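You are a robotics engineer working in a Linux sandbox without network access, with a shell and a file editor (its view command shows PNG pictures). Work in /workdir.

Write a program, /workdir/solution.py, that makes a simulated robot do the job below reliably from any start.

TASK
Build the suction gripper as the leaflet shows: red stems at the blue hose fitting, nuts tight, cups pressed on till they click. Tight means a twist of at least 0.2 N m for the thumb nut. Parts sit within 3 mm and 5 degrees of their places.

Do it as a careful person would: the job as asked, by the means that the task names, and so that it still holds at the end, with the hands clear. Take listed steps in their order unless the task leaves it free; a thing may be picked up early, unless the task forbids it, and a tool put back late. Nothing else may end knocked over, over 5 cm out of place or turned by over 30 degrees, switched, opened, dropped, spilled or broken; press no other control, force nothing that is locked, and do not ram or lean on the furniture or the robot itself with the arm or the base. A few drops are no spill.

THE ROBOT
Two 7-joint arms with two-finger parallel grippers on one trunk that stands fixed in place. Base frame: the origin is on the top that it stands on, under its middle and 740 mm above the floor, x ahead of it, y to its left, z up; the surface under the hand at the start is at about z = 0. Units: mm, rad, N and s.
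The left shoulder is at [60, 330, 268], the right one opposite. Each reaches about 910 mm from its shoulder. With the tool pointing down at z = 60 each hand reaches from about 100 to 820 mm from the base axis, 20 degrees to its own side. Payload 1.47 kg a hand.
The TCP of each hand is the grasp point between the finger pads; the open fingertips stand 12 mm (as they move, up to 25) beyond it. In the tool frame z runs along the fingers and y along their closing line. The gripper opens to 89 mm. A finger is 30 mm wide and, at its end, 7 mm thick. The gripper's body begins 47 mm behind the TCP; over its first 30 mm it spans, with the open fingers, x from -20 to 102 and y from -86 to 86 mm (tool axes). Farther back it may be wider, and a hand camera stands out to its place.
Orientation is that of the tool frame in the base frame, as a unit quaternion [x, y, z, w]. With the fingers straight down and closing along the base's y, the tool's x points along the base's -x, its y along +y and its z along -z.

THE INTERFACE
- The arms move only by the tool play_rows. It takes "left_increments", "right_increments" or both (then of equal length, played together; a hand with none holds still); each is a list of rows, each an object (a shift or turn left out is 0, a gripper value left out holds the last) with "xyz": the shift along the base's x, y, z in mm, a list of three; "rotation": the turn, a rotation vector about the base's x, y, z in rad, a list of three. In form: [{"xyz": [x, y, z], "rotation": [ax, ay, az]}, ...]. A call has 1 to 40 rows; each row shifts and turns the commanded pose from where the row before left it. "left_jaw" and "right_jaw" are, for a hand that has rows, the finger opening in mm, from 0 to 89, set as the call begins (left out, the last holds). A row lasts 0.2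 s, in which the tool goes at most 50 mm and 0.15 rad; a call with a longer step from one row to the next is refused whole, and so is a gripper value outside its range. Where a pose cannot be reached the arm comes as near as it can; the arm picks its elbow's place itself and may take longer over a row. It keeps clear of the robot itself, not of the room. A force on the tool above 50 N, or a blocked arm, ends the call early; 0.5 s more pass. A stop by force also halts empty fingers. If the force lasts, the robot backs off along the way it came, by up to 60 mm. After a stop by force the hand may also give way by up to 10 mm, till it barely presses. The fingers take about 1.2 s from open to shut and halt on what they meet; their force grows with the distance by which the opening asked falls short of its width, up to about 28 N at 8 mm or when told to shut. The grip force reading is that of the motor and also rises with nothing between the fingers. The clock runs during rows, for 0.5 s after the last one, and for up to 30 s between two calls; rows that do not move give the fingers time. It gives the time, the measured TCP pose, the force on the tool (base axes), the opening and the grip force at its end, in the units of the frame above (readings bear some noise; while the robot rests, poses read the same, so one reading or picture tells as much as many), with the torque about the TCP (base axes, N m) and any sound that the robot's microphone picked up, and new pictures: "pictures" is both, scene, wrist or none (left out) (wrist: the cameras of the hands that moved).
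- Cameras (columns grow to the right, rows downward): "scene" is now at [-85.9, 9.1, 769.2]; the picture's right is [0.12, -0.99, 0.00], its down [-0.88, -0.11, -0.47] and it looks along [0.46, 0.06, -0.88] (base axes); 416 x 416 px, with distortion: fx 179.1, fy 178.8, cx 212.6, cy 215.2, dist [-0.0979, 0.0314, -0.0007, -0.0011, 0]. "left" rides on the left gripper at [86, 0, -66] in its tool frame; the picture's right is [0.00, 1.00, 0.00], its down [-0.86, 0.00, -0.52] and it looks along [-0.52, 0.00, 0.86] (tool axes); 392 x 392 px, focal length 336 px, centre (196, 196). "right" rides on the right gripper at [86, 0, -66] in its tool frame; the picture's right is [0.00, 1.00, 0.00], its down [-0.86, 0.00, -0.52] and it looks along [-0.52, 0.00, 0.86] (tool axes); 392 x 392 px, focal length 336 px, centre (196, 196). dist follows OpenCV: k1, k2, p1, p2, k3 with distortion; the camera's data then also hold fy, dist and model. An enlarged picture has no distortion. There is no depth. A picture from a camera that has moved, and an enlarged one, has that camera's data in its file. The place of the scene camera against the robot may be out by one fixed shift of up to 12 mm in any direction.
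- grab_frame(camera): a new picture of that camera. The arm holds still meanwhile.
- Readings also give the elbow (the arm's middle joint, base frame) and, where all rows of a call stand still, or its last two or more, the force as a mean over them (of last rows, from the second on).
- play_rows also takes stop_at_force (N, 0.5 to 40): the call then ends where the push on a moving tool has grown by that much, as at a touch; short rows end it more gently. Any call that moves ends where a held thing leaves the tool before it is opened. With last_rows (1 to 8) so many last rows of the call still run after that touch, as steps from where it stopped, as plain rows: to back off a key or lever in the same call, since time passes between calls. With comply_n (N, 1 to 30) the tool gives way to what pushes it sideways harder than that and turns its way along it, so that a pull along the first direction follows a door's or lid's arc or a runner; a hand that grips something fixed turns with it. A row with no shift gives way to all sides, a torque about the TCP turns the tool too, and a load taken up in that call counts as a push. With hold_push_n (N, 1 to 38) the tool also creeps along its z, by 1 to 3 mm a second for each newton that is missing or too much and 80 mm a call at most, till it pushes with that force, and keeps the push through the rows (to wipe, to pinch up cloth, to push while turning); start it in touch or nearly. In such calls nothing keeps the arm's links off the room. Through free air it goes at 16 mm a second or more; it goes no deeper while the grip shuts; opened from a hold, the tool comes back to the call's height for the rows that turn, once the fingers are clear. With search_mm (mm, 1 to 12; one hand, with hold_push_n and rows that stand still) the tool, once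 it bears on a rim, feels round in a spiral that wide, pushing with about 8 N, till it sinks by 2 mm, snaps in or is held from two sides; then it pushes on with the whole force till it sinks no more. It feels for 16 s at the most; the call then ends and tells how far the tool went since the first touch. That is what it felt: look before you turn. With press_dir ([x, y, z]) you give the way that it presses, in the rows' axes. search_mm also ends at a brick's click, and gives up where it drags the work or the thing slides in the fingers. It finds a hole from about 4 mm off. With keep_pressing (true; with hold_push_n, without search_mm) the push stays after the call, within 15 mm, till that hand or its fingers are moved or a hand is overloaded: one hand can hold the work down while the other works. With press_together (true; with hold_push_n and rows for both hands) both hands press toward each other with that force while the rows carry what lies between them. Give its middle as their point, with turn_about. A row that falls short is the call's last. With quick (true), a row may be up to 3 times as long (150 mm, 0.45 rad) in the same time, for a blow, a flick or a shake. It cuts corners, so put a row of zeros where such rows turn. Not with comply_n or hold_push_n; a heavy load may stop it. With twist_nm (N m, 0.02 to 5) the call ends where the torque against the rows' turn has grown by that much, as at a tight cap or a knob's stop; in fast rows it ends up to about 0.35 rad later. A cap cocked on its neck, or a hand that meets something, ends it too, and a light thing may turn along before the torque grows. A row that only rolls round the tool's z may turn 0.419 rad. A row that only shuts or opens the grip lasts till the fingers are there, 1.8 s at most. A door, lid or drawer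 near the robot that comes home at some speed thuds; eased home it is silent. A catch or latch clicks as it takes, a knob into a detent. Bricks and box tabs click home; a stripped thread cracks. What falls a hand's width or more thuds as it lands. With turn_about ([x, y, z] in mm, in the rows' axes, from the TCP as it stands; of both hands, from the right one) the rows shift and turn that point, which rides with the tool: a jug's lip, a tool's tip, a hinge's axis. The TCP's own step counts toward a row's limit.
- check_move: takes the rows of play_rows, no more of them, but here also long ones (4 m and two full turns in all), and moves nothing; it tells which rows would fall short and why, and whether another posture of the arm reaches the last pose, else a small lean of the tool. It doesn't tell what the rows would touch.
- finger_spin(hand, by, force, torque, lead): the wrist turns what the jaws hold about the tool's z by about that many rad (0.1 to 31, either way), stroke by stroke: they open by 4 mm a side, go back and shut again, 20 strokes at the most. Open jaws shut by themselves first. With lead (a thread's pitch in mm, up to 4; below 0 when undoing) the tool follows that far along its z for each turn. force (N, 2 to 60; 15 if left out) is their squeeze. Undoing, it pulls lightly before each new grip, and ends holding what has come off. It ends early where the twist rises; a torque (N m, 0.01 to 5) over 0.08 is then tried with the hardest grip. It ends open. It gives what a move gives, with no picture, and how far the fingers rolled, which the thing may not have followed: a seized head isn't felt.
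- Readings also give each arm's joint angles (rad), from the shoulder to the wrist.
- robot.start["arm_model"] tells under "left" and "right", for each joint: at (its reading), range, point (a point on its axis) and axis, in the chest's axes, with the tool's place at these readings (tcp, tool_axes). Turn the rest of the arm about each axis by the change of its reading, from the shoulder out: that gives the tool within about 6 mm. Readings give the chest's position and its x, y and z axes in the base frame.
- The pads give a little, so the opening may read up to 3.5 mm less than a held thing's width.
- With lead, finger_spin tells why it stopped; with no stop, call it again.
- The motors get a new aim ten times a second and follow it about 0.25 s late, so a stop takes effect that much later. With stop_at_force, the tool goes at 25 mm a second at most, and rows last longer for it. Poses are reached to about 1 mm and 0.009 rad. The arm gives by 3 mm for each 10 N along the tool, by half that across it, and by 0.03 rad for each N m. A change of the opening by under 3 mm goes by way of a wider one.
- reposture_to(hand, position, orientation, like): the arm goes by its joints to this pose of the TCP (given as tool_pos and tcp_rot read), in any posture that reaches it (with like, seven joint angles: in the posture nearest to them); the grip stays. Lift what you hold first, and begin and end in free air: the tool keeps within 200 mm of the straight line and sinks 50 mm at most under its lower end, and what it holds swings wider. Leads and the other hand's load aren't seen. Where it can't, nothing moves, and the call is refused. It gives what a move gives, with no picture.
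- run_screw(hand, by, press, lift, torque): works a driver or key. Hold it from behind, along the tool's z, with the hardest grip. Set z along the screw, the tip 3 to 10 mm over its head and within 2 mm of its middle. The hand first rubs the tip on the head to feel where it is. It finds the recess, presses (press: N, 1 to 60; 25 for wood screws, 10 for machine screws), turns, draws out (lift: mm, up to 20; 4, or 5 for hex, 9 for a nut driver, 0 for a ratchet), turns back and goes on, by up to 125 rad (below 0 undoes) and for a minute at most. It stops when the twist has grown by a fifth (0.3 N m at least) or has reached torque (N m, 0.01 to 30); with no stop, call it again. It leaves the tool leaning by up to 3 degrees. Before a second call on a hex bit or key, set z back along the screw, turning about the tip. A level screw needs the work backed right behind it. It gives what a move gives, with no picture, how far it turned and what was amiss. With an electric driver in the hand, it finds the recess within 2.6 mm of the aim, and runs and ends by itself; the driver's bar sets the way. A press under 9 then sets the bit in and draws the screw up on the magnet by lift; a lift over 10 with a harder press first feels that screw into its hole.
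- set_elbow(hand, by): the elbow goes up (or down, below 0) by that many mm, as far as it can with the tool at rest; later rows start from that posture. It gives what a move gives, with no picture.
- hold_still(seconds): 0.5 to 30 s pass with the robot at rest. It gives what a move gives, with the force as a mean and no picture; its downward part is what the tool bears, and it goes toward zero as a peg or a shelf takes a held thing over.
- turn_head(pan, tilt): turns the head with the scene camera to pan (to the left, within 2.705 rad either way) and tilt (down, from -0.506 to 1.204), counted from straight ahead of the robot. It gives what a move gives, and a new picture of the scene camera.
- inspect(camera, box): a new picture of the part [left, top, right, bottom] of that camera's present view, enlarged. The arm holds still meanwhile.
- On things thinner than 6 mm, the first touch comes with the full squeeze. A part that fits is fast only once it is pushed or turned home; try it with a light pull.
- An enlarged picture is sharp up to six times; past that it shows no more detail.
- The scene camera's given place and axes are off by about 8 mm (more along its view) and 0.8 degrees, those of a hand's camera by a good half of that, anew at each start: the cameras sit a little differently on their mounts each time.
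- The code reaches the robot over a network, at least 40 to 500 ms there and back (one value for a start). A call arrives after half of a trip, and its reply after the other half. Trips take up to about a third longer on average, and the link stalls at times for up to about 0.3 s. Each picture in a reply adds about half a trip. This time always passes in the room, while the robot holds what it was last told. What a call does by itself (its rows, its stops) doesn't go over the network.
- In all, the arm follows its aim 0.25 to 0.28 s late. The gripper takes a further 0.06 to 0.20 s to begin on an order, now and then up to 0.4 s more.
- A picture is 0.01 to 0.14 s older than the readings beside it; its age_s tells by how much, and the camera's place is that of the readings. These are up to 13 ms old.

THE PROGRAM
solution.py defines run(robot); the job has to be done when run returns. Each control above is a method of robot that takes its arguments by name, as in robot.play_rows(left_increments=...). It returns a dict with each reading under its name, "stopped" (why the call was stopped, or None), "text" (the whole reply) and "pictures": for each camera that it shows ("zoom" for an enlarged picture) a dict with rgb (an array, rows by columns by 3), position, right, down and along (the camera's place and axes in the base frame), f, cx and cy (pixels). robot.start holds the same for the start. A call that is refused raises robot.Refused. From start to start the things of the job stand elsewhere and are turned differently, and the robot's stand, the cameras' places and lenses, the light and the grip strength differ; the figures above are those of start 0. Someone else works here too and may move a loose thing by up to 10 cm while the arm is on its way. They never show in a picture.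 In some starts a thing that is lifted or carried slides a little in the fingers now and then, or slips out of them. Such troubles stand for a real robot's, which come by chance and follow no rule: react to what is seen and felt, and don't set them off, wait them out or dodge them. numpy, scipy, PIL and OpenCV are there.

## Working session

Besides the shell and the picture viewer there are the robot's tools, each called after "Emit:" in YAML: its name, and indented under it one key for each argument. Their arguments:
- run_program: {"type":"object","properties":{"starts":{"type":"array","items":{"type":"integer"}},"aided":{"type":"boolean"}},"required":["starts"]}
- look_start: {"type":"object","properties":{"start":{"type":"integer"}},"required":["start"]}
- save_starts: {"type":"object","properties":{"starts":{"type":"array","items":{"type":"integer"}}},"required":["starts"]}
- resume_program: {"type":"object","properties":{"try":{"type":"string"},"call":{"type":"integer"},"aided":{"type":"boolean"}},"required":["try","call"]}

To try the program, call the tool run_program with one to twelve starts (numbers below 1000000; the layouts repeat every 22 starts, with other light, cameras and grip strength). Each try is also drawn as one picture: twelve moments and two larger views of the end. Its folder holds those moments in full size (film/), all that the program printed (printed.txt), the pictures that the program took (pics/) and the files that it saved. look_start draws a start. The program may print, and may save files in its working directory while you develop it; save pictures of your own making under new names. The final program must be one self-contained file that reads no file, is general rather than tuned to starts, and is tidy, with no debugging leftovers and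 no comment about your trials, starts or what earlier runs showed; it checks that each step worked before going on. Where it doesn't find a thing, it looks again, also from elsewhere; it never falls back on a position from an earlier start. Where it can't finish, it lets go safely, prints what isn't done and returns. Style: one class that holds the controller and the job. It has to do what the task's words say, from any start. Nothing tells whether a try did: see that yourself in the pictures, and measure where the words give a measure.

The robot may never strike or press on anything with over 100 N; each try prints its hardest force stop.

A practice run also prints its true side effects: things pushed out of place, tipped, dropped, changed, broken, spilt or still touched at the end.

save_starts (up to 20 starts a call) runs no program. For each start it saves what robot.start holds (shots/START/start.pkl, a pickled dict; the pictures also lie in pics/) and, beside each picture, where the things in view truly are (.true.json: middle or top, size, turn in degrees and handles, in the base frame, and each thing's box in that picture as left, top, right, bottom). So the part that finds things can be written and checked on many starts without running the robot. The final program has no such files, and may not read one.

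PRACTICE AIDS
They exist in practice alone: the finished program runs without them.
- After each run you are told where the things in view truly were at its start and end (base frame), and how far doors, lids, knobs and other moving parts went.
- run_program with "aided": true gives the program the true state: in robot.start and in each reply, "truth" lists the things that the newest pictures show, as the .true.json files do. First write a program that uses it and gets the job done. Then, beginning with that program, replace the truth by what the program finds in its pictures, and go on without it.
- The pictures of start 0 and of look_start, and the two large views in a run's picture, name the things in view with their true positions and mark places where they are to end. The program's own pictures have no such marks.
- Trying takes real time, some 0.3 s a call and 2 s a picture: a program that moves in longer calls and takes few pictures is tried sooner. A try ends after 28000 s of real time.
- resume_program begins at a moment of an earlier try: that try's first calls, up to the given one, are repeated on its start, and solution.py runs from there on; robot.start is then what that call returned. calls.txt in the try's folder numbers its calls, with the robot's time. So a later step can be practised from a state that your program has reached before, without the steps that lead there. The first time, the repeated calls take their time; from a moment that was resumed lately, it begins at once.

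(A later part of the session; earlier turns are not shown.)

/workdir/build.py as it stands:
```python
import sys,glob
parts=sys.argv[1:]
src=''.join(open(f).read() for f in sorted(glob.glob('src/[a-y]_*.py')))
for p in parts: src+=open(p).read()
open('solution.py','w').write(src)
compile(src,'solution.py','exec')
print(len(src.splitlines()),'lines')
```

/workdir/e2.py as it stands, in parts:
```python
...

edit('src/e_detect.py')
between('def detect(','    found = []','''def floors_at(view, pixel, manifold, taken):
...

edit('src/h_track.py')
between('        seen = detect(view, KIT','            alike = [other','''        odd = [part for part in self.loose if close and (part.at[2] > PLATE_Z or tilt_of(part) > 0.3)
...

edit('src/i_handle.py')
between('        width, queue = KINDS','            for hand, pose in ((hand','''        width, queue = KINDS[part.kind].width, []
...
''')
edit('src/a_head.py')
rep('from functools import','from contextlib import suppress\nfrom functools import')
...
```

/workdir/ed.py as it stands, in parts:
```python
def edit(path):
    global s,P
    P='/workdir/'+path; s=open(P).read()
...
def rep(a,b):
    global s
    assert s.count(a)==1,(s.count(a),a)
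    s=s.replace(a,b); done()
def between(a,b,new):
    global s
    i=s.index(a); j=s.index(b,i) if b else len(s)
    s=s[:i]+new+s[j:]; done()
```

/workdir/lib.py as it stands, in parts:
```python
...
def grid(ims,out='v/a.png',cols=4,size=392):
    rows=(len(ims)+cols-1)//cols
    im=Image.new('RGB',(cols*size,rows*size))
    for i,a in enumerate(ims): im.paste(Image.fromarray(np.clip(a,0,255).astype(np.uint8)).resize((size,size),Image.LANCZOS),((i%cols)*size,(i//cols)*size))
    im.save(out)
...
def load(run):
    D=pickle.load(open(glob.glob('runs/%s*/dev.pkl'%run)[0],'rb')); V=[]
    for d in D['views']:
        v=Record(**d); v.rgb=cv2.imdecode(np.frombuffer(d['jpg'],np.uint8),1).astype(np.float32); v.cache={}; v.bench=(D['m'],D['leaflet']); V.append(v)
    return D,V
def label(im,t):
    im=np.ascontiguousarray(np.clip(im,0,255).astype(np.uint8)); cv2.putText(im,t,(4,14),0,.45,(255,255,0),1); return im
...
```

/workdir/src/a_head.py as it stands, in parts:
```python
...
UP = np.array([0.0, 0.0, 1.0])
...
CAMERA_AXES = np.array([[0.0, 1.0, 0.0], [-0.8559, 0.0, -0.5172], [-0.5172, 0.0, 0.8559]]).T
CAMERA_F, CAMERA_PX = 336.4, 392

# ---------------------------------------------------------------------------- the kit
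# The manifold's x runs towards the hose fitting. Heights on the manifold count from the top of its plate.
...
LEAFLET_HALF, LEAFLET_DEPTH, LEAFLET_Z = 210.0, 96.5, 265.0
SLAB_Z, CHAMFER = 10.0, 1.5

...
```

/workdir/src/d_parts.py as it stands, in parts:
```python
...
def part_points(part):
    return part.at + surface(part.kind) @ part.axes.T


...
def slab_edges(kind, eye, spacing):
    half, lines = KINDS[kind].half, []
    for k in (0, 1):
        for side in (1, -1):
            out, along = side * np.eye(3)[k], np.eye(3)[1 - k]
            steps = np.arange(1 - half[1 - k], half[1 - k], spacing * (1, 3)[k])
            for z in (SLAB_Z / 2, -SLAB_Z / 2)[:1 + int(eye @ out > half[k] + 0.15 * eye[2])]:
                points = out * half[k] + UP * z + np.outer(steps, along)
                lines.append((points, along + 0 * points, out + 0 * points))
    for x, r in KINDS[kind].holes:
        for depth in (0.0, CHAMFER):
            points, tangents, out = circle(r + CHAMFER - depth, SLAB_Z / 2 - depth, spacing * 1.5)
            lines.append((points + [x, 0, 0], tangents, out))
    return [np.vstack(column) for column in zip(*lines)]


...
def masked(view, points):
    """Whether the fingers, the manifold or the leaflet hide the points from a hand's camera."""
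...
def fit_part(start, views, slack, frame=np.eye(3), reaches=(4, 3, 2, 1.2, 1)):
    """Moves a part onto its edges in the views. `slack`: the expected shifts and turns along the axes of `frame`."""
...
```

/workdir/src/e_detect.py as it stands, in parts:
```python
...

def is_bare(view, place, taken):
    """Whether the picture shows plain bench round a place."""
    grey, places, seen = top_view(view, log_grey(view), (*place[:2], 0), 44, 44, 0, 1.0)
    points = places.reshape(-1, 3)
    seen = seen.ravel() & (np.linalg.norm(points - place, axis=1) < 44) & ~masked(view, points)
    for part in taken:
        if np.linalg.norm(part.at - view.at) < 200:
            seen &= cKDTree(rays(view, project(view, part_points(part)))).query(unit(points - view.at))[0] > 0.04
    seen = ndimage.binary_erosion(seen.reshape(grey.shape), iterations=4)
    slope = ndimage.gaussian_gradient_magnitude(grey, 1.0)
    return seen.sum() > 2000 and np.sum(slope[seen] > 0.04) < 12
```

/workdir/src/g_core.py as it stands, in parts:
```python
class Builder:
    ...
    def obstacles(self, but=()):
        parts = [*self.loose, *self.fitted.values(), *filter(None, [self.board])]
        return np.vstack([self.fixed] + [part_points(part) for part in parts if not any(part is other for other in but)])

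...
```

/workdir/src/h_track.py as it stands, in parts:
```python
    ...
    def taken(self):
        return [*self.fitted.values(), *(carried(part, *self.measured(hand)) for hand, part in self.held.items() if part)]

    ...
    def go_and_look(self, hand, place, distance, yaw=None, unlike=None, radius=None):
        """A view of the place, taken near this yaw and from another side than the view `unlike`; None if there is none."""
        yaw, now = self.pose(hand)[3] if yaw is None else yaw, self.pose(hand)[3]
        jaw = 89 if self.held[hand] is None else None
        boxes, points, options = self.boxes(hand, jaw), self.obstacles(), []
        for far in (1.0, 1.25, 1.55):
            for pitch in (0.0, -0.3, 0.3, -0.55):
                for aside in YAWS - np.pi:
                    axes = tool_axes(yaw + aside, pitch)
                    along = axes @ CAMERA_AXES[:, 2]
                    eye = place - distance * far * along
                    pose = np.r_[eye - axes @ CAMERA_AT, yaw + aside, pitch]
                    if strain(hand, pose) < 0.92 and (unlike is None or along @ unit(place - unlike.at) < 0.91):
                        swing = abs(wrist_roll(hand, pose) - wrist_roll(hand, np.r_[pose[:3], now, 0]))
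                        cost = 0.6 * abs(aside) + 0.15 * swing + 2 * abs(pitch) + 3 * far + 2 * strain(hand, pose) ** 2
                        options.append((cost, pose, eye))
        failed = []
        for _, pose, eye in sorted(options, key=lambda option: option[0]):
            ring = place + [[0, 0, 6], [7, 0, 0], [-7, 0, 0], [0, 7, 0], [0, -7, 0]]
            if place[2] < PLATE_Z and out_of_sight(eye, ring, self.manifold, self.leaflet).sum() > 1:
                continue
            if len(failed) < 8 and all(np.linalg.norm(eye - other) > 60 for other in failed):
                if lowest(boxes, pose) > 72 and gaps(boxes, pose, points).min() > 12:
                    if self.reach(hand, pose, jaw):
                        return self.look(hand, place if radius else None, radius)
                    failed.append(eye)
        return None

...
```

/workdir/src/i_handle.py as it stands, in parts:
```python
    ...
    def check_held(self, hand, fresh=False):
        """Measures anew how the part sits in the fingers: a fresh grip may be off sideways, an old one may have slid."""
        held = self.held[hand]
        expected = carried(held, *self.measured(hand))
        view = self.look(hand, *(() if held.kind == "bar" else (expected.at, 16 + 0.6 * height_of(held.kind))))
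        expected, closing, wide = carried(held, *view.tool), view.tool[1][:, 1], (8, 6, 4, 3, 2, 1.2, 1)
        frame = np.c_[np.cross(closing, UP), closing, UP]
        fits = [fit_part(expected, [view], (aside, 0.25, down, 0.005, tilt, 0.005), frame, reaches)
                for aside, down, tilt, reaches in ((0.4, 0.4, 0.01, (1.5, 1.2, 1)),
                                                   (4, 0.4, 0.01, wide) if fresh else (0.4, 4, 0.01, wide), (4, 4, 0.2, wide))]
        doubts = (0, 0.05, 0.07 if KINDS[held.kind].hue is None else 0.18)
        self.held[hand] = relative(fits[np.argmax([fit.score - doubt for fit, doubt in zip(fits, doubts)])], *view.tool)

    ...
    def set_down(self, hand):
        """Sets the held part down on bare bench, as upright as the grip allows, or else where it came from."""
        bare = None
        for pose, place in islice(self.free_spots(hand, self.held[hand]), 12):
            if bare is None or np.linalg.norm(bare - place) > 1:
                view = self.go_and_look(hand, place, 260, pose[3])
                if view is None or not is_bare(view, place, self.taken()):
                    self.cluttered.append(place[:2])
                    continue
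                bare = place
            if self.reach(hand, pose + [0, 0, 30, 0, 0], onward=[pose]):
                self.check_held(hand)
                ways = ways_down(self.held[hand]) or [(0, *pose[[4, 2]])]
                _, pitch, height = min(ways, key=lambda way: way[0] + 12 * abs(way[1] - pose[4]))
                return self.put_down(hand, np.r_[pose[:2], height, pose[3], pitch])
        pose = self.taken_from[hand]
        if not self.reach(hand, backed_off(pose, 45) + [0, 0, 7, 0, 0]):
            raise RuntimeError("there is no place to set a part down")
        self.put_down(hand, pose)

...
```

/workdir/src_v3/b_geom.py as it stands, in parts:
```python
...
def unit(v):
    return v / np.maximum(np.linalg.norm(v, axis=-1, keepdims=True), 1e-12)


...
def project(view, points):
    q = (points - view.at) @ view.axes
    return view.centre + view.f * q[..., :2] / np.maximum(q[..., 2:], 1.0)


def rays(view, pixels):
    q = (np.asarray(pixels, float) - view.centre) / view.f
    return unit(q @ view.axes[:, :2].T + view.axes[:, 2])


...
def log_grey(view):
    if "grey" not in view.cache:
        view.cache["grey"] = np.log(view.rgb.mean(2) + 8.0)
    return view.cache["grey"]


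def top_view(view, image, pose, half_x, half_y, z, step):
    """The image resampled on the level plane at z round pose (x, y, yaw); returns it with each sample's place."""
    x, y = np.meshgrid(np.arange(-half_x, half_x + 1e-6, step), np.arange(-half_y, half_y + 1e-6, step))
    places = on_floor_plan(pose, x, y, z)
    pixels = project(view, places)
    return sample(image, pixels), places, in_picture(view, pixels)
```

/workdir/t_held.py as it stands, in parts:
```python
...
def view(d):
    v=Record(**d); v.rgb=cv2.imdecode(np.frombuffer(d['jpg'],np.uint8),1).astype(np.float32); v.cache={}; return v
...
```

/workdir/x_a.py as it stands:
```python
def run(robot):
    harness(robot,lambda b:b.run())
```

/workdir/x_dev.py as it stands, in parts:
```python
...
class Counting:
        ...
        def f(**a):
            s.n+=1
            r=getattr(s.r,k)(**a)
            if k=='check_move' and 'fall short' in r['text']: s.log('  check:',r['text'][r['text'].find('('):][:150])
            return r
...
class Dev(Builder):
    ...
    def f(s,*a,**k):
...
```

```bash
cd /workdir && cat ed.py t_held.py; cp -r src src_v4
```

```text
def edit(path):
    global s,P
    P='/workdir/'+path; s=open(P).read()
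def done(): open(P,'w').write(s)
def rep(a,b):
    global s
    assert s.count(a)==1,(s.count(a),a)
    s=s.replace(a,b); done()
def between(a,b,new):
    global s
    i=s.index(a); j=s.index(b,i) if b else len(s)
    s=s[:i]+new+s[j:]; done()
from lib import *
import lib,os
NAME={'dust filter':'filter','long stem':'red stem','short stem':'grey stem','clamp bar':'bar','thumb nut':'nut','suction cup':'cup'}
if not os.path.exists('/tmp/held.pkl'):
    S=[]
    for f in sorted(glob.glob('runs/01[569]_start*/dev.pkl')):
        run=f.split('/')[1]
        if run=='019_start16': continue
        D=pickle.load(open(f,'rb'))
        for d in D['views']:
            if d['why']!='check_held' or not d['truth']: continue
            v=Record(**d); exp=min(heldof(v),key=lambda p:np.linalg.norm(p.at-v.at),default=None)
            if exp is None: continue
            T=min((o for o in v.truth if NAME.get(o['name'])==exp.kind),key=lambda o:np.linalg.norm(exp.at-o['centre']),default=None)
            if T is None or np.linalg.norm(exp.at-T['centre'])>12: continue
            S.append((run,d,exp,np.array(T['centre']),T['tilt']))
    pickle.dump(S,open('/tmp/held.pkl','wb'))
S=pickle.load(open('/tmp/held.pkl','rb'))
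def view(d):
    v=Record(**d); v.rgb=cv2.imdecode(np.frombuffer(d['jpg'],np.uint8),1).astype(np.float32); v.cache={}; return v
if __name__=='__main__':
    R={}
    for run,d,exp,c,t in S:
        if tilt_of(exp)>.1 or exp.kind=='bar': continue
        for pad in (0,3,5,8):
            v=view(d); v.width=v.width-pad
            f=fit_part(exp,[v],(4,.25,4,.005,.01,.005),v.tool[1],(4,3,2,1.2,1))
            s=unit(c-v.at); e=f.at-c
            R.setdefault((exp.kind,pad),[]).append((e@s,e@np.cross(v.tool[1][:,1],s),f.score))
    for k in sorted(R): print(k,len(R[k]),np.median(R[k],0),np.std(R[k],0))
```

```bash
cd /workdir && sed -n '/install 0 /,/install 1 /p' runs/022_start16/log.txt | cut -c1-200 | head -40; cat lay.py
```

```text
  79   83.5  install 0 filter [221.8 176.   50. ] T0 s0.00 real 124
  88  116.2   examine -> True left filter [ 67.3 197.1   9. ] T0 s0.73 true-err [-0.7  1.1  0. ] T0
  93  126.2   take -> False direct False left pose [ 69.44 188.91  30.97   1.83  -0.45] jaw 27 cost 4.6 w 26.9
 106  151.1   examine -> True right filter [ 68.9 128.6   9. ] T0 s0.86 true-err [-0.1 -0.4  0. ] T0
 115  163.5    check_held -> at [ 0.5  -0.04 25.9 ] axis [-0.  0. -1.] true-err [-0.4  0.3 -0.1] T0
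 115  163.5   take -> True direct True right pose [ 68.92 128.61  34.22   3.14   0.  ] jaw 27 cost 3.4 w 12.1
 115  163.5    travel failed right [221.37 176.08  96.9    2.88  -0.  ] strain 0.56
 115  163.5    travel failed right [221.45 176.26  96.9    2.36  -0.  ] strain 0.56
 115  163.5    travel failed right [221.39 175.88  96.9    3.41  -0.  ] strain 0.56
 115  163.5    travel failed right [221.61 176.38  96.9    1.84  -0.  ] strain 0.56
 115  163.5    travel failed right [221.51 175.72  96.9    3.93  -0.  ] strain 0.56
 116  163.5    check_held -> at [ 0.45 -0.08 25.91] axis [-0.  0. -1.] true-err [-0.4  0.4 -0.1] T0
 116  163.5   bring -> False [-153.16  -47.65   -3.11]
 117  163.5   check_held -> at [ 0.41 -0.1  25.94] axis [-0.  0. -1.] true-err [-0.5  0.4 -0.1] T0
 117  163.5   set_down right
 123  173.3    check_held -> at [ 0.38 -0.1  25.98] axis [-0.  0. -1.] true-err [-0.4  0.6 -0.3] T1
 125  178.3      > play_rows {'stop_at_force': 2} | stopped in row 8 (right hand): force | F [-0.3, -0.7, -0.4] M [-0.02, -0.03, -0.02] w 12.1 z 34.7
 128  182.3   set_down -> filter [281.4 -41.3   8.7] T0 s0.00 pitch 0.00
 128  182.3  install -> False
 128  182.3  review 
 128  182.3  install 0 filter [221.8 176.   50. ] T0 s0.00 real 223
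 139  202.6   examine -> True left filter [373.7 215.3   9. ] T0 s0.86 true-err [-0.3  0.3  0. ] T0
 148  216.5    check_held -> at [ 0.16 -0.07 25.06] axis [ 0.   -0.01 -1.  ] true-err [-0.4  0.1 -0.6] T1
 148  216.5   take -> True direct True left pose [373.7  215.34  34.22   2.09   0.  ] jaw 27 cost 0.7 w 12.0
 152  222.0    check_held -> at [ 0.12 -0.14 25.04] axis [ 0.   -0.01 -1.  ] true-err [-0.4 -0.1 -0.3] T0
 155  226.5   bring -> True [ 1.02 -0.01  7.26]
 156  228.9      > play_rows {'stop_at_force': 4} | stopped in row 7 (left hand): force | F [-1.0, -0.1, -0.4] M [-0.03, 0.02, 0.01] w 12.0 z 75.0
 157  230.6      > play_rows {'hold_push_n': 6} |  | F [-1.9, -0.1, 5.0] M [0.02, 0.01, 0.01] w 12.0 z 74.9
 157  230.6   put_in -> True [ 0.66  0.36 -0.14]
 161  234.9   confirm -> 0 True true-err [-0.2  0.   0. ] T0
 161  234.9  install -> True
 161  234.9  install 1 filter [281.8 176.3  50. ] T0 s0.00 real 286
from lib import *
import os
NAME={'dust filter':'filter','long stem':'red stem','short stem':'grey stem','clamp bar':'bar','thumb nut':'nut','suction cup':'cup'}
def things(n):
    T=[]
    for f in glob.glob('shots/%d/pics/*.true.json'%n):
        for o in json.load(open(f))['things']:
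            if not any(o['name']==q['name'] and o['centre']==q['centre'] for q in T): T.append(o)
    return T
def layout(n):
    T=things(n); S=pickle.load(open('shots/%d/start.pkl'%n,'rb'))
    b=Builder(Record(start=S,Refused=KeyError))
    f='shots/%d/bench.pkl'%n
    if not os.path.exists(f):
        b.find_bench(); m=b.manifold; l=b.leaflet
        for r in glob.glob('runs/01[56]_start%d/dev.pkl'%n):
            D=pickle.load(open(r,'rb')); m,l=D['m'],D['leaflet']
        pickle.dump((m,l),open(f,'wb'))
    b.manifold,b.leaflet=pickle.load(open(f,'rb')); b.fixed=fixed_points(b.manifold,b.leaflet); b.seats=seats_on(b.manifold)
    for o in T:
        if o['name'] in NAME:
            k=NAME[o['name']]; ax=turn(UP*np.radians(o['yaw'])); p=make_part(k,[*o['centre'][:2],hang(k,ax)],ax); p.score=.9; b.loose.append(p)
        if o['name']=='parts board': b.board=make_part('board',[*o['centre'][:2],5],turn(UP*np.radians(o['yaw'])))
    return b
if __name__=='__main__':
    for n in range(20):
        b=layout(n); out=[]
        for k,seat in enumerate(b.seats):
            part=make_part(seat.kind,[300,0,hang(seat.kind,np.eye(3))],np.eye(3))
            held=next(grips_on(part,(0.0,)))[1]
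            loose=b.loose; b.loose=[]
            ok=[b.seat_pose(h,held,seat)[1] for h in SHOULDER]; b.loose=loose
            out.append(''.join(h[0] if p is not None else '-' for h,p in zip(SHOULDER,ok)))
            b.fitted[k]=seat
        print(n,b.manifold,b.leaflet,' '.join(out),flush=True)
```

```bash
cd /workdir && cat > e1.py <<'E'
exec(open('ed.py').read())
edit('src/a_head.py')
rep("SLAB_Z, CHAMFER = 10.0, 1.5","SLAB_Z, CHAMFER, BEVEL = 10.0, 1.5, 0.3")
edit('src/d_parts.py')
rep("points = out * half[k] + UP * z + np.outer(steps, along)","points = out * (half[k] - BEVEL * (z > 0)) + UP * z + np.outer(steps, along)")
edit('src/e_detect.py')
between("def is_bare(",None,'''def is_bare(view, place, taken):
    """Whether the picture shows plain bench round a place; None if it shows too little of it."""
    grey, places, seen = top_view(view, log_grey(view), (*place[:2], 0), 44, 44, 0, 1.0)
    points = places.reshape(-1, 3)
    seen = seen.ravel() & (np.linalg.norm(points - place, axis=1) < 44) & ~masked(view, points)
    for part in taken:
        if np.linalg.norm(part.at - view.at) < 200:
            seen &= cKDTree(rays(view, project(view, part_points(part)))).query(unit(points - view.at))[0] > 0.04
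    seen = ndimage.binary_erosion(seen.reshape(grey.shape), iterations=4)
    slope = ndimage.gaussian_gradient_magnitude(grey, 1.0)
    return np.sum(slope[seen] > 0.04) < 12 if seen.sum() > 2000 else None
''')
edit('src/h_track.py')
rep("""        boxes, points, options = self.boxes(hand, jaw), self.obstacles(), []
""","""        sight = CAMERA_AXES @ ([0, 0, 1] if self.held[hand] is None else PAST_THE_LOAD)
        boxes, points, options = self.boxes(hand, jaw), self.obstacles(), []
""")
rep("along = axes @ CAMERA_AXES[:, 2]","along = axes @ sight")
edit('src/a_head.py')
rep("CAMERA_F, CAMERA_PX = 336.4, 392\n","CAMERA_F, CAMERA_PX = 336.4, 392\nPAST_THE_LOAD = (0.28, -0.22, 0.934)  # a line of sight, in the camera's axes, that a held part leaves free\n")
edit('src/i_handle.py')
rep("""                if view is None or not is_bare(view, place, self.taken()):
                    self.cluttered.append(place[:2])
                    continue
""","""                if view is None or not is_bare(view, place, self.taken()):
                    self.cluttered.append(place[:2])
                    continue
""")
rep("""        pose = self.taken_from[hand]
""","""        pose, self.cluttered = self.taken_from[hand], []
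""")
rep("""        fits = [fit_part(expected, [view], (aside, 0.25, down, 0.005, tilt, 0.005), frame, reaches)
                for aside, down, tilt, reaches in ((0.4, 0.4, 0.01, (1.5, 1.2, 1)),
                                                   (4, 0.4, 0.01, wide) if fresh else (0.4, 4, 0.01, wide), (4, 4, 0.2, wide))]
""","""        likely = (4, 0.4) if fresh else (0.4, 4)
        fits = [fit_part(expected, [view], (aside, 0.25, down, 0.005, tilt, 0.005), frame, reaches)
                for aside, down, tilt, reaches in ((0.4, 0.4, 0.01, (1.5, 1.2, 1)), (*likely, 0.01, wide),
                                                   (*(likely if held.kind == "bar" else (4, 4)), 0.2, wide))]
""")
edit('src/e_detect.py')
rep('''round a place; None if it shows too little of it."""''','''round a place."""''')
rep("return np.sum(slope[seen] > 0.04) < 12 if seen.sum() > 2000 else None","return seen.sum() > 2000 and np.sum(slope[seen] > 0.04) < 12")
E
python e1.py && cat > t_bar2.py <<'E'
from lib import *
for run in ['022_start16','022_start12','022_start5','015_start6','015_start8']:
    D,V=load(run); last=None
    for v in V:
        if v.why!='check_held': continue
        H=[(h,p) for h,p in v.held.items() if p and p.kind=='bar']
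        if not H: last=None; continue
        hand,h=H[0]
        b=Builder.__new__(Builder); b.held={hand:last or h}; b.measured=lambda _:v.tool; b.look=lambda *a:v
        b.check_held(hand,last is None); last=b.held[hand]
        print(run,v.n,h.at,last.at,last.axes[:,2].round(3))
E
python t_bar2.py
```

```text
022_start16 450 [-0.46  0.   22.9 ] [-0.77 -0.05 22.78] [ 0. -0. -1.]
022_start16 453 [-2.74 -0.05 24.81] [-0.88  0.06 22.7 ] [ 0. -0. -1.]
022_start16 463 [-2.75 -0.01 24.75] [-0.93  0.1  22.56] [ 0.01 -0.   -1.  ]
022_start16 532 [-0.1   0.   22.04] [-0.31 -0.18 21.78] [ 0.01 -0.03 -1.  ]
022_start16 537 [-0.36 -0.1  21.85] [-0.33 -0.2  21.66] [ 0.01 -0.02 -1.  ]
022_start12 449 [ 0.73  0.   22.37] [ 0.75 -0.06 22.24] [ 0.01  0.   -1.  ]
022_start12 452 [ 0.76 -0.11 22.27] [ 0.79 -0.23 22.18] [ 0.01 -0.   -1.  ]
022_start12 482 [-0.6   0.   22.14] [ 0.3  -0.05 21.81] [ 0.01 -0.   -1.  ]
022_start12 488 [-2.35 -0.01 24.04] [ 0.51  0.22 22.28] [ 0.  0. -1.]
022_start12 497 [-1.89  0.07 24.53] [ 0.53  0.27 22.41] [-0.  0. -1.]
022_start5 549 [ 8.39  0.   21.97] [ 8.28  0.15 21.74] [ 0.    0.01 -1.  ]
022_start5 554 [ 8.23  0.15 21.85] [ 8.32  0.26 21.71] [ 0.    0.01 -1.  ]
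022_start5 582 [ 0.11  0.   22.36] [ 8.31  0.28 21.67] [ 0.    0.01 -1.  ]
022_start5 587 [-0.03  0.09 22.14] [ 8.23  0.23 21.59] [-0.    0.01 -1.  ]
015_start6 330 [-5.12  0.   23.1 ] [-5.47 -0.03 22.75] [ 0.01 -0.01 -1.  ]
015_start6 333 [-5.5   0.11 22.77] [-5.55  0.16 22.62] [ 0.01 -0.   -1.  ]
015_start6 360 [ 0.31  0.   23.36] [-5.41  0.09 25.66] [ 0.01 -0.   -1.  ]
015_start6 363 [ 0.33 -0.25 21.82] [-5.35  0.04 25.65] [ 0.01 -0.01 -1.  ]
015_start8 414 [ 0.13  0.   21.62] [-0.09  0.2  21.42] [-0. -0. -1.]
015_start8 417 [-0.16  0.21 21.53] [-0.15  0.27 21.36] [ 0. -0. -1.]
015_start8 539 [ 0.02  0.   22.29] [-0.23  0.16 21.98] [ 0.01 -0.02 -1.  ]
015_start8 542 [-0.26  0.25 21.97] [-0.29  0.27 21.77] [ 0.01 -0.02 -1.  ]
```

```bash
cd /workdir && python build.py x_dev.py x_a.py
```

```text
2026 lines
```

Emit:
run_program:
  starts: [3,13,14,15]
  aided: true

```text
start 3: the program ran to its end; ended at 1563 s after 984 calls; force stops 0; side effects: none; picture: runs/023_start3/film.png
truly, at the start (base frame, mm): long stem middle [95.0, -31.0, 34.0], turned -34.0 degrees; dust filter middle [705.0, 305.0, 9.0], turned 88.0 degrees; long stem middle [195.0, 18.0, 34.0], turned 33.0 degrees; dust filter middle [381.0, 454.0, 9.0], turned 126.0 degrees; short stem middle [141.0, -163.0, 25.0], turned -66.0 degrees; dust filter middle [391.0, 214.0, 9.0], turned 0.0 degrees; short stem middle [113.0, -119.0, 25.0], turned 0.0 degrees; clamp bar middle [488.0, 163.0, 5.0], turned -149.0 degrees; clamp bar middle [191.0, -216.0, 5.0], turned 29.0 degrees; thumb nut middle [168.0, 62.0, 9.0], turned -81.0 degrees; suction cup middle [559.0, 433.0, 13.0], turned -172.0 degrees; thumb nut middle [89.0, 184.0, 9.0], turned -173.0 degrees; suction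 cup middle [527.0, 191.0, 23.0], turned 174.0 degrees; thumb nut middle [159.0, -34.0, 9.0], turned 113.0 degrees; suction cup middle [513.0, 309.0, 23.0], turned 76.0 degrees; thumb nut middle [20.0, -134.0, 9.0], turned -134.0 degrees
truly, at the end (base frame, mm): long stem middle [325.0, 137.0, 82.0], turned 12.0 degrees; long stem middle [281.0, 180.0, 82.0], turned 33.0 degrees; short stem middle [274.0, 86.0, 73.0], turned -65.0 degrees; short stem middle [231.0, 128.0, 73.0], turned 30.0 degrees; clamp bar middle [488.0, 163.0, 5.0], turned -149.0 degrees; clamp bar middle [216.0, -221.0, 5.0], turned 23.0 degrees; thumb nut middle [168.0, 62.0, 9.0], turned -81.0 degrees; suction cup middle [559.0, 433.0, 13.0], turned -172.0 degrees; thumb nut middle [89.0, 184.0, 9.0], turned -173.0 degrees; suction cup middle [527.0, 191.0, 23.0], turned 174.0 degrees; thumb nut middle [159.0, -34.0, 9.0], turned 113.0 degrees; suction cup middle [513.0, 309.0, 23.0], turned 76.0 degrees; thumb nut middle [20.0, -134.0, 9.0], turned -134.0 degrees; suction cup middle [452.0, 150.0, 23.0], turned -78.0 degrees; leaflet middle [542.0, -30.0, 133.0], turned -142.0 degrees; parts board middle [472.0, 341.0, 9.0], turned -135.0 degrees
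Stopped: no bar could be picked up.
Not fitted: bar, bar, nut, nut, nut, nut, cup, cup, cup, cup.
fitted 8 real 1347

start 13: the program ran to its end; ended at 75 s after 71 calls; force stops 0; side effects: none; picture: runs/023_start13/film.png
truly, at the start (base frame, mm): long stem middle [426.0, -220.0, 34.0], turned 26.0 degrees; long stem middle [327.0, -177.0, 34.0], turned -120.0 degrees; short stem middle [349.0, -279.0, 25.0], turned -124.0 degrees; short stem middle [397.0, -395.0, 25.0], turned 24.0 degrees; clamp bar middle [493.0, 398.0, 5.0], turned 87.0 degrees; clamp bar middle [428.0, -50.0, 5.0], turned -92.0 degrees; thumb nut middle [219.0, -257.0, 9.0], turned 29.0 degrees; suction cup middle [315.0, 433.0, 13.0], turned -147.0 degrees; thumb nut middle [347.0, -331.0, 9.0], turned 151.0 degrees; suction cup middle [289.0, 278.0, 23.0], turned -1.0 degrees; thumb nut middle [154.0, -242.0, 9.0], turned -15.0 degrees; suction cup middle [417.0, 248.0, 13.0], turned -55.0 degrees; thumb nut middle [193.0, -321.0, 9.0], turned -115.0 degrees; suction cup middle [388.0, 180.0, 13.0], turned -25.0 degrees; parts board middle [278.0, 232.0, 9.0], turned -96.0 degrees; leaflet middle [597.0, -106.0, 133.0], turned -88.0 degrees
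truly, at the end (base frame, mm): long stem middle [426.0, -220.0, 34.0], turned 26.0 degrees; dust filter middle [187.0, -65.0, 9.0], turned 31.0 degrees; long stem middle [327.0, -177.0, 34.0], turned -120.0 degrees; short stem middle [349.0, -279.0, 25.0], turned -124.0 degrees; short stem middle [397.0, -395.0, 25.0], turned 24.0 degrees; clamp bar middle [493.0, 398.0, 5.0], turned 87.0 degrees; clamp bar middle [428.0, -50.0, 5.0], turned -92.0 degrees; thumb nut middle [219.0, -257.0, 9.0], turned 29.0 degrees; suction cup middle [315.0, 433.0, 13.0], turned -147.0 degrees; thumb nut middle [347.0, -331.0, 9.0], turned 151.0 degrees; suction cup middle [289.0, 278.0, 23.0], turned -1.0 degrees; thumb nut middle [154.0, -242.0, 9.0], turned -15.0 degrees; suction cup middle [417.0, 248.0, 13.0], turned -55.0 degrees; thumb nut middle [193.0, -321.0, 9.0], turned -115.0 degrees; suction cup middle [388.0, 180.0, 13.0], turned -25.0 degrees; steel parts dish middle [637.0, 440.0, 21.0], turned -90.0 degrees
Stopped: the left camera could not be measured on the manifold.
Not fitted: all parts.
fitted 0 real 57

start 14: the program ran to its end; ended at 1557 s after 1010 calls; force stops 0; side effects: none; picture: runs/023_start14/film.png
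truly, at the start (base frame, mm): dust filter middle [336.0, 625.0, 9.0], turned -90.0 degrees; long stem middle [339.0, -129.0, 34.0], turned 16.0 degrees; dust filter middle [407.0, 208.0, 9.0], turned 85.0 degrees; long stem middle [297.0, 9.0, 34.0], turned -173.0 degrees; short stem middle [339.0, -42.0, 25.0], turned -119.0 degrees; short stem middle [276.0, -195.0, 25.0], turned 15.0 degrees; clamp bar middle [404.0, 387.0, 5.0], turned -79.0 degrees; clamp bar middle [430.0, -116.0, 5.0], turned 106.0 degrees; thumb nut middle [75.0, 79.0, 9.0], turned 60.0 degrees; suction cup middle [322.0, 559.0, 23.0], turned -90.0 degrees; thumb nut middle [136.0, -59.0, 9.0], turned -124.0 degrees; suction cup middle [399.0, 523.0, 13.0], turned 157.0 degrees; thumb nut middle [204.0, -22.0, 9.0], turned -106.0 degrees; suction cup middle [361.0, 348.0, 14.0], turned 110.0 degrees; thumb nut middle [80.0, -108.0, 9.0], turned 45.0 degrees; suction cup middle [442.0, 334.0, 13.0], turned 148.0 degrees
truly, at the end (base frame, mm): long stem middle [333.0, 226.0, 82.0], turned 47.0 degrees; long stem middle [271.0, 226.0, 82.0], turned -159.0 degrees; short stem middle [271.0, 154.0, 73.0], turned -104.0 degrees; short stem middle [333.0, 154.0, 73.0], turned 43.0 degrees; clamp bar middle [332.0, 190.0, 67.0], turned -90.0 degrees; clamp bar middle [272.0, 191.0, 67.0], turned -90.0 degrees; thumb nut middle [332.0, 284.0, 81.0], turned 47.0 degrees; suction cup middle [333.0, 226.0, 119.0], turned -150.0 degrees; thumb nut middle [272.0, 96.0, 81.0], turned 168.0 degrees; suction cup middle [271.0, 154.0, 101.0], turned 67.0 degrees; thumb nut middle [272.0, 284.0, 81.0], turned -143.0 degrees; suction cup middle [271.0, 226.0, 119.0], turned 33.0 degrees; thumb nut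 middle [332.0, 96.0, 81.0], turned -23.0 degrees; suction cup middle [333.0, 154.0, 101.0], turned 74.0 degrees; parts board middle [292.0, 475.0, 9.0], turned -90.0 degrees
All parts of the suction gripper are fitted.
fitted 18 real 1493

start 15: the program ran to its end; ended at 1317 s after 702 calls; force stops 0; side effects: none; picture: runs/023_start15/film.png
truly, at the start (base frame, mm): long stem middle [364.0, -77.0, 34.0], turned -105.0 degrees; dust filter middle [430.0, 338.0, 9.0], turned -35.0 degrees; long stem middle [444.0, 93.0, 34.0], turned -95.0 degrees; dust filter middle [494.0, 490.0, 9.0], turned 155.0 degrees; short stem middle [254.0, -81.0, 25.0], turned 34.0 degrees; dust filter middle [402.0, 442.0, 9.0], turned 67.0 degrees; short stem middle [333.0, -148.0, 25.0], turned 156.0 degrees; clamp bar middle [337.0, 491.0, 5.0], turned -88.0 degrees; clamp bar middle [428.0, -93.0, 5.0], turned -97.0 degrees; thumb nut middle [304.0, 65.0, 9.0], turned 178.0 degrees; thumb nut middle [109.0, -103.0, 9.0], turned -113.0 degrees; thumb nut middle [181.0, -174.0, 9.0], turned -64.0 degrees; suction cup middle [343.0, 400.0, 23.0], turned -30.0 degrees; leaflet middle [607.0, 139.0, 133.0], turned -90.0 degrees; steel parts dish middle [637.0, 640.0, 21.0], turned -90.0 degrees
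truly, at the end (base frame, mm): long stem middle [331.0, 226.0, 82.0], turned -78.0 degrees; long stem middle [272.0, 227.0, 82.0], turned -83.0 degrees; short stem middle [272.0, 155.0, 73.0], turned 49.0 degrees; short stem middle [333.0, 155.0, 73.0], turned -175.0 degrees; clamp bar middle [305.0, 195.0, 53.0], turned -87.0 degrees; clamp bar middle [271.0, 191.0, 67.0], turned 90.0 degrees; thumb nut middle [304.0, 65.0, 9.0], turned 178.0 degrees; thumb nut middle [94.0, -23.0, 9.0], turned -46.0 degrees; thumb nut middle [109.0, -103.0, 9.0], turned -113.0 degrees; thumb nut middle [181.0, -174.0, 9.0], turned -64.0 degrees; suction cup middle [423.0, 10.0, 13.0], turned -90.0 degrees; parts bin middle [612.0, -600.0, 63.0], turned -90.0 degrees; torch middle [667.0, -250.0, 22.0], turned -104.0 degrees; parts board middle [189.0, 518.0, 9.0], turned -113.0 degrees; rusty roller middle [360.0, -725.0, 28.0], turned 0.0 degrees
Stopped: no bar is to be found.
Not fitted: bar, nut, nut, nut, nut, cup, cup, cup, cup.
fitted 9 real 1284
```

```bash
cd /workdir; python stats.py 023; cut -c1-220 runs/023_start13/log.txt | head -40; cut -c1-150 runs/023_start13/calls.txt | head -40
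```

```text
023_start3 ['975', '1547.9'] Stopped: no bar could be picked up. | Not fitted: bar, bar, nut, nut, nut, nut, cup, cup, cup, cup. | fitted 8 real 1347 
     examine!@83 #0; take!@152 #1; search_mm@177 #1; search_mm@208 #2; search (@212 #3; examine!@544 #8
023_start13 ['26', '26.8'] Stopped: the left camera could not be measured on the manifold. | Not fitted: all parts. | fitted 0 real 57 
     
023_start14 ['1007', '1552.0'] All parts of the suction gripper are fitted. | fitted 18 real 1493 
     search (@139 #2; take!@165 #2; search_mm@287 #3; put_in!@493 #8; put_in!@534 #9; search_mm@732 #12
023_start15 ['702', '1316.4'] Stopped: no bar is to be found. | Not fitted: bar, nut, nut, nut, nut, cup, cup, cup, cup. | fitted 9 real 1284 
     search_mm@165 #0; search_mm@224 #2; search_mm@252 #3; put_in!@486 #9; search_mm@497 #9; put_in!@497 #9; slide@502 #9 [-0.4  2.7  0. ]; SLIPPED@503 #9; search (@516 #9; search (@536 #9
  26   26.8  calibrate -> ('right', array([301.92,  -9.89,   1.57]))
1 1.2 s check_move
2 4.0 s play_rows
3 4.2 s check_move
4 6.1 s play_rows
5 7.3 s hold_still
6 7.4 s inspect
7 7.8 s check_move
8 9.3 s play_rows
9 10.5 s hold_still
10 10.7 s inspect
11 11.1 s check_move
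12 12.7 s play_rows
13 13.9 s hold_still
14 14.1 s inspect
15 14.5 s check_move
16 16.9 s play_rows
17 18.1 s hold_still
18 18.3 s inspect
19 18.8 s check_move
20 21.7 s play_rows
21 22.8 s hold_still
22 23.0 s inspect
23 23.4 s check_move
24 25.7 s play_rows
25 26.8 s hold_still
26 27.0 s inspect
27 27.5 s check_move
28 29.7 s play_rows
29 31.4 s play_rows
30 32.7 s set_elbow
31 32.9 s check_move
32 34.9 s play_rows
33 36.9 s play_rows
34 38.1 s hold_still
35 38.3 s inspect
36 38.6 s check_move
37 40.1 s play_rows
38 40.3 s check_move
39 41.6 s play_rows
40 42.8 s hold_still
```

View /workdir/runs/023_start13/film.png

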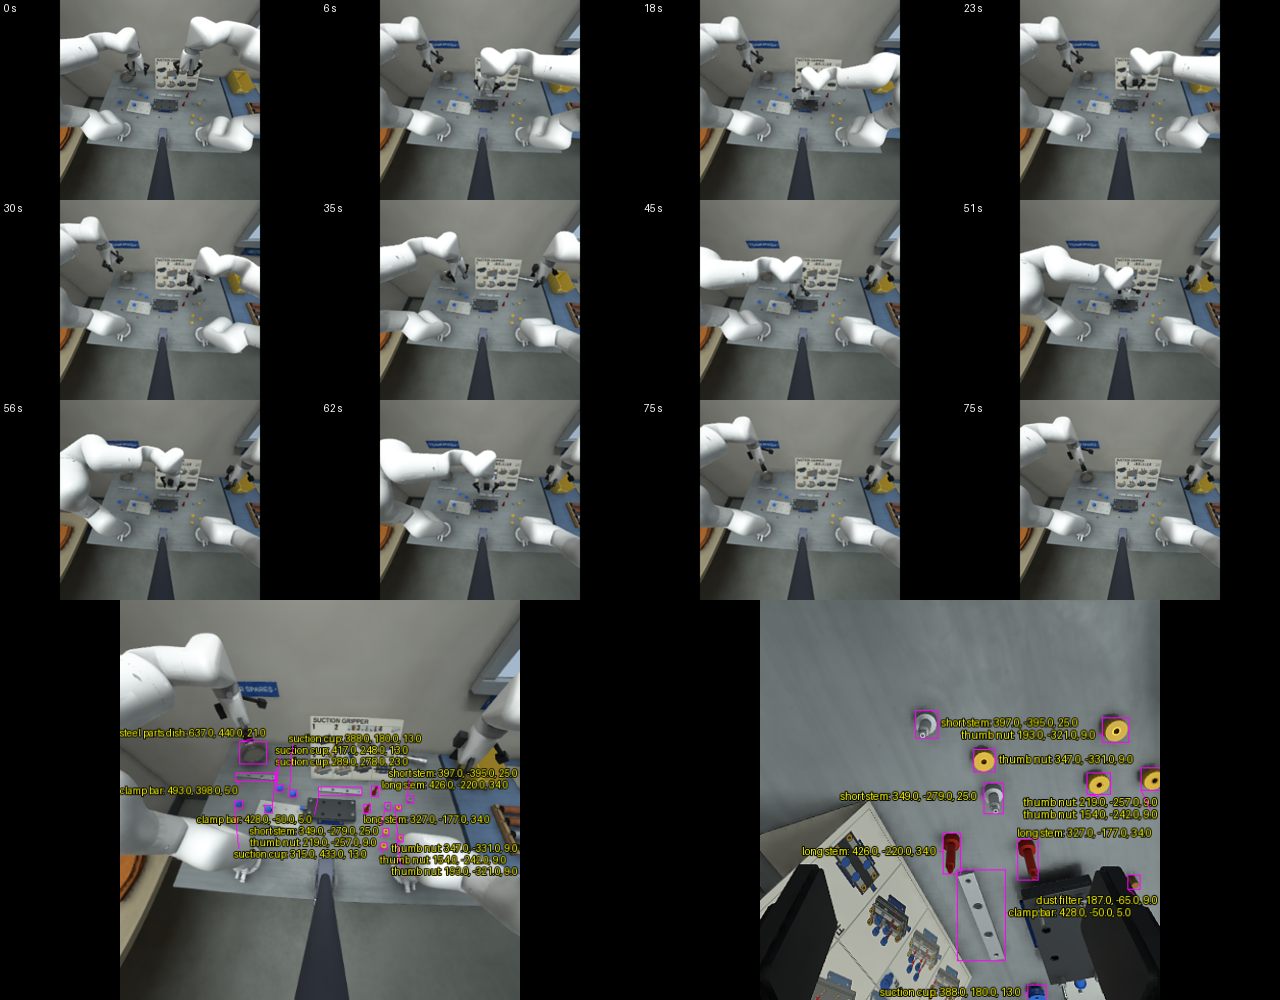

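```bash
cd /workdir && cat src/c_manifold0.py src/c_manifold.py; ls runs/023_start13/pics | grep -v json; python - <<'E'
from lib import *
fs=sorted(glob.glob('runs/023_start13/pics/*zoom*.png'))
grid([label(np.array(Image.open(f).convert('RGB')),f[-16:]) for f in fs],cols=5,size=300)
E
```

```text
def box_mean(flat, step, half_x, half_y, x=0.0, y=0.0):
    """For each sample of a top view, the mean over a box that lies at (x, y) from it."""
    blurred = cv2.blur(flat, (2 * int(half_x / step) + 1, 2 * int(half_y / step) + 1))
    return np.roll(blurred, (-round(y / step), -round(x / step)), (0, 1))


def scan(view, images, middle, half, z, step, yaws, rate):
    """Tries a flat thing at every place round `middle` and every yaw; returns (rating, pose), the best first.

    `rate` turns the images' top views, their x along the thing, into a rating for each place.
    """
    found = []
    for yaw in yaws:
        flat, places, seen = top_view(view, np.dstack(images), (*middle[:2], yaw), half + 140, half + 140, z, step)
        rating = rate(*cv2.split(flat))
        rating = rating * seen * (np.hypot(places[..., 0] - middle[0], places[..., 1] - middle[1]) < half)
        for _ in range(3):
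            row, column = np.unravel_index(np.argmax(rating), rating.shape)
            found.append((float(rating[row, column]), np.array([*places[row, column, :2], yaw])))
            rating[max(row - 8, 0):row + 9, max(column - 8, 0):column + 9] = 0
    return sorted(found, key=lambda item: -item[0])


def find_manifold(view, middle, half):
    """Rough pose of the manifold: an evenly dark plate on the lighter bench, with a blue fitting at one end."""
    def rate(dark, blue):
        spread = np.sqrt(np.maximum(box_mean(dark * dark, 4, 80, 40) - box_mean(dark, 4, 80, 40) ** 2, 0))
        sides = [box_mean(dark, 4, *box) for box in ((100, 5, 0, 60), (100, 5, 0, -60), (5, 44, 118), (5, 44, -118))]
        plate = np.clip(sides - box_mean(dark, 4, 106, 46), 0, 0.7).mean(0) - spread
        fitting = box_mean(blue, 4, 12, 8, 128) - box_mean(blue, 4, 30, 8, 75)
        return np.maximum(plate, 0) * np.maximum(fitting, 0) ** 0.5

    blue = np.clip(np.log((view.rgb[..., 2] + 8) / (view.rgb[..., 0] + 8)) - 0.3, 0, 0.5)
    rating, pose = scan(view, (log_grey(view), blue), middle, half, PLATE_Z - 5, 4.0, np.arange(-np.pi, np.pi, 0.06), rate)[0]
    return pose if rating > 0.03 else None


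def find_leaflet(view, manifold, rough=None):
    """Pose of the leaflet's front foot (its x points away from the manifold): a pale slanted sheet beside it."""
    t = np.linspace(0.05, 0.95, 12)
    across, rise = np.r_[2 * t - 1, 2 * t - 1, -np.ones(12), np.ones(12)], np.r_[0 * t, 0 * t + 1, t, t]
    out_across, out_rise = np.repeat([0, 0, -1, 1], 12), np.repeat([-1, 1, 0, 0], 12)
    pale = (2 * np.log(view.rgb[..., :2].mean(2) + 8) - np.log(view.rgb[..., 2] + 8)).astype(np.float32)

    def rate(poses):
        pose = poses.T[:, :, None]
        inner, outer = [sample(pale, project(view, on_floor_plan(
            pose, (rise + s * out_rise / 282) * LEAFLET_DEPTH, across * LEAFLET_HALF + s * out_across,
            (rise + s * out_rise / 282) * LEAFLET_Z))) for s in ((-7, 9) if rough is None else (-2.5, 2.5))]
        return np.clip(inner - outer, -0.1, 0.35) @ np.repeat([2, 0.5, 1, 1], 12) / 54

    if rough is None:
        poses = np.array([[*on_floor_plan(manifold, x, side * y, 0)[:2], manifold[2] + side * np.pi / 2 + a]
                          for side in (1, -1) for x in range(-200, 201, 10) for y in range(120, 360, 8)
                          for a in np.arange(-0.36, 0.37, 0.06)])
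    else:
        poses = rough + np.mgrid[-36:37:2, -36:37:2, -0.1:0.1:0.01].reshape(3, -1).T
    ratings = np.concatenate([rate(chunk) for chunk in np.array_split(poses, 8)])
    return poses[np.argmax(ratings)] if ratings.max() > 0.08 else rough


# ---------------------------------------------------------------------------- seeing the manifold
def port_places(manifold):
    return np.array([on_floor_plan(manifold, i * PORT_X, j * ROW_Y, PLATE_Z) for i, j in CORNERS])


def find_ports(view, manifold):
    """The manifold's pose from the pattern of its four ports, searched round a rough pose."""
    step = 0.7
    grey, places, _ = top_view(view, log_grey(view), manifold, 105, 84, PLATE_Z, step)
    r = np.hypot(*np.mgrid[-16:17, -16:17]) * step
    inside, outside = (r < PORT_RIM).astype(np.float32), ((r > PORT_RIM + 0.8) & (r < 11)).astype(np.float32)
    around = cv2.filter2D(grey, -1, outside / outside.sum())
    spread = np.sqrt(np.maximum(cv2.filter2D(grey * grey, -1, outside / outside.sum()) - around ** 2, 0))
    hole = np.clip(around - cv2.filter2D(grey, -1, inside / inside.sum()) - 2 * spread, 0, 0.3)
    hole = cv2.GaussianBlur(hole, (0, 0), 1.5)
    best = (0.0, None)
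    for yaw in np.arange(-0.2, 0.2, 0.015):
        shifts = np.array([on_floor_plan((0, 0, yaw), i * PORT_X, j * ROW_Y, 0)[1::-1] for i, j in CORNERS]) / step
        score = np.prod([ndimage.shift(hole, -np.round(s), order=0) for s in shifts], 0) ** 0.25
        k = np.unravel_index(np.argmax(score), score.shape)
        if score[k] > best[0]:
            best = (score[k], np.array([*places[k][:2], manifold[2] + yaw]))
    return best[1] if best[0] > 0.02 else None


def rim_centre(view, place):
    """The middle of a port's rim, from a place that is right to about a millimetre."""
    ring = np.array([level(a) for a in np.linspace(0, 2 * np.pi, 60, endpoint=False)])
    radii = np.arange(10.0, 5.0, -0.1)
    for _ in range(3):
        pixels = project(view, place + ring[:, None] * radii[None, :, None])
        if not in_picture(view, pixels).all():
            return None
        grey = ndimage.gaussian_filter(sample(log_grey(view), pixels), (0.7, 1.0), mode=("wrap", "nearest"))
        change = np.abs(grey - np.median(grey[:, :12], 1, keepdims=True))
        points = []
        for d, line in zip(ring, change):
            first = np.argmax(line > 0.1)
            if 8 < first < len(radii) - 9:
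                half = 0.5 * min(line[first:first + 8].max(), 0.6)
                k = max(np.argmax(line > half), 1)
                points.append(place + d * (radii[k] + 0.1 * (line[k] - half) / (line[k] - line[k - 1] + 1e-9)))
        if len(points) < 25:
            return None
        points = np.array(points)[:, :2]
        fit = least_squares(lambda c: np.linalg.norm(points - c, axis=1) - PORT_RIM, place[:2],
                            loss="cauchy", f_scale=0.15)
        place = np.array([*fit.x, PLATE_Z])
    return place if np.median(np.abs(fit.fun)) < 0.3 else None


def solve_mount(sightings, manifold):
    """The camera's place and axes on the hand, and the manifold's pose, from (tool place, tool axes, port, ray)."""
    def misses(x):
        ports = port_places(x[6:])
        out = []
        for at, axes, port, ray in sightings:
            eye, d = at + axes @ (CAMERA_AT + x[:3]), axes @ CAMERA_AXES @ turn(x[3:6]) @ ray
            out.extend((eye + d * (PLATE_Z - eye[2]) / d[2] - ports[port])[:2])
        return np.concatenate([out, x[:3] * 0.01, x[3:6] * 5])

    fit = least_squares(misses, np.r_[np.zeros(6), manifold], x_scale=[1, 1, 1, .01, .01, .01, 1, 1, .01],
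                        loss="soft_l1", f_scale=0.2)
    x = fit.x
    return (CAMERA_AT + x[:3], CAMERA_AXES @ turn(x[3:6])), x[6:], np.sqrt(np.mean(fit.fun[:-6] ** 2))
000_left.png
000_right.png
000_scene.png
007_zoom.png
011_zoom.png
016_zoom.png
021_zoom.png
025_zoom.png
030_zoom.png
041_zoom.png
048_zoom.png
053_zoom.png
058_zoom.png
062_zoom.png
067_zoom.png
072_zoom.png
077_zoom.png
081_zoom.png
```

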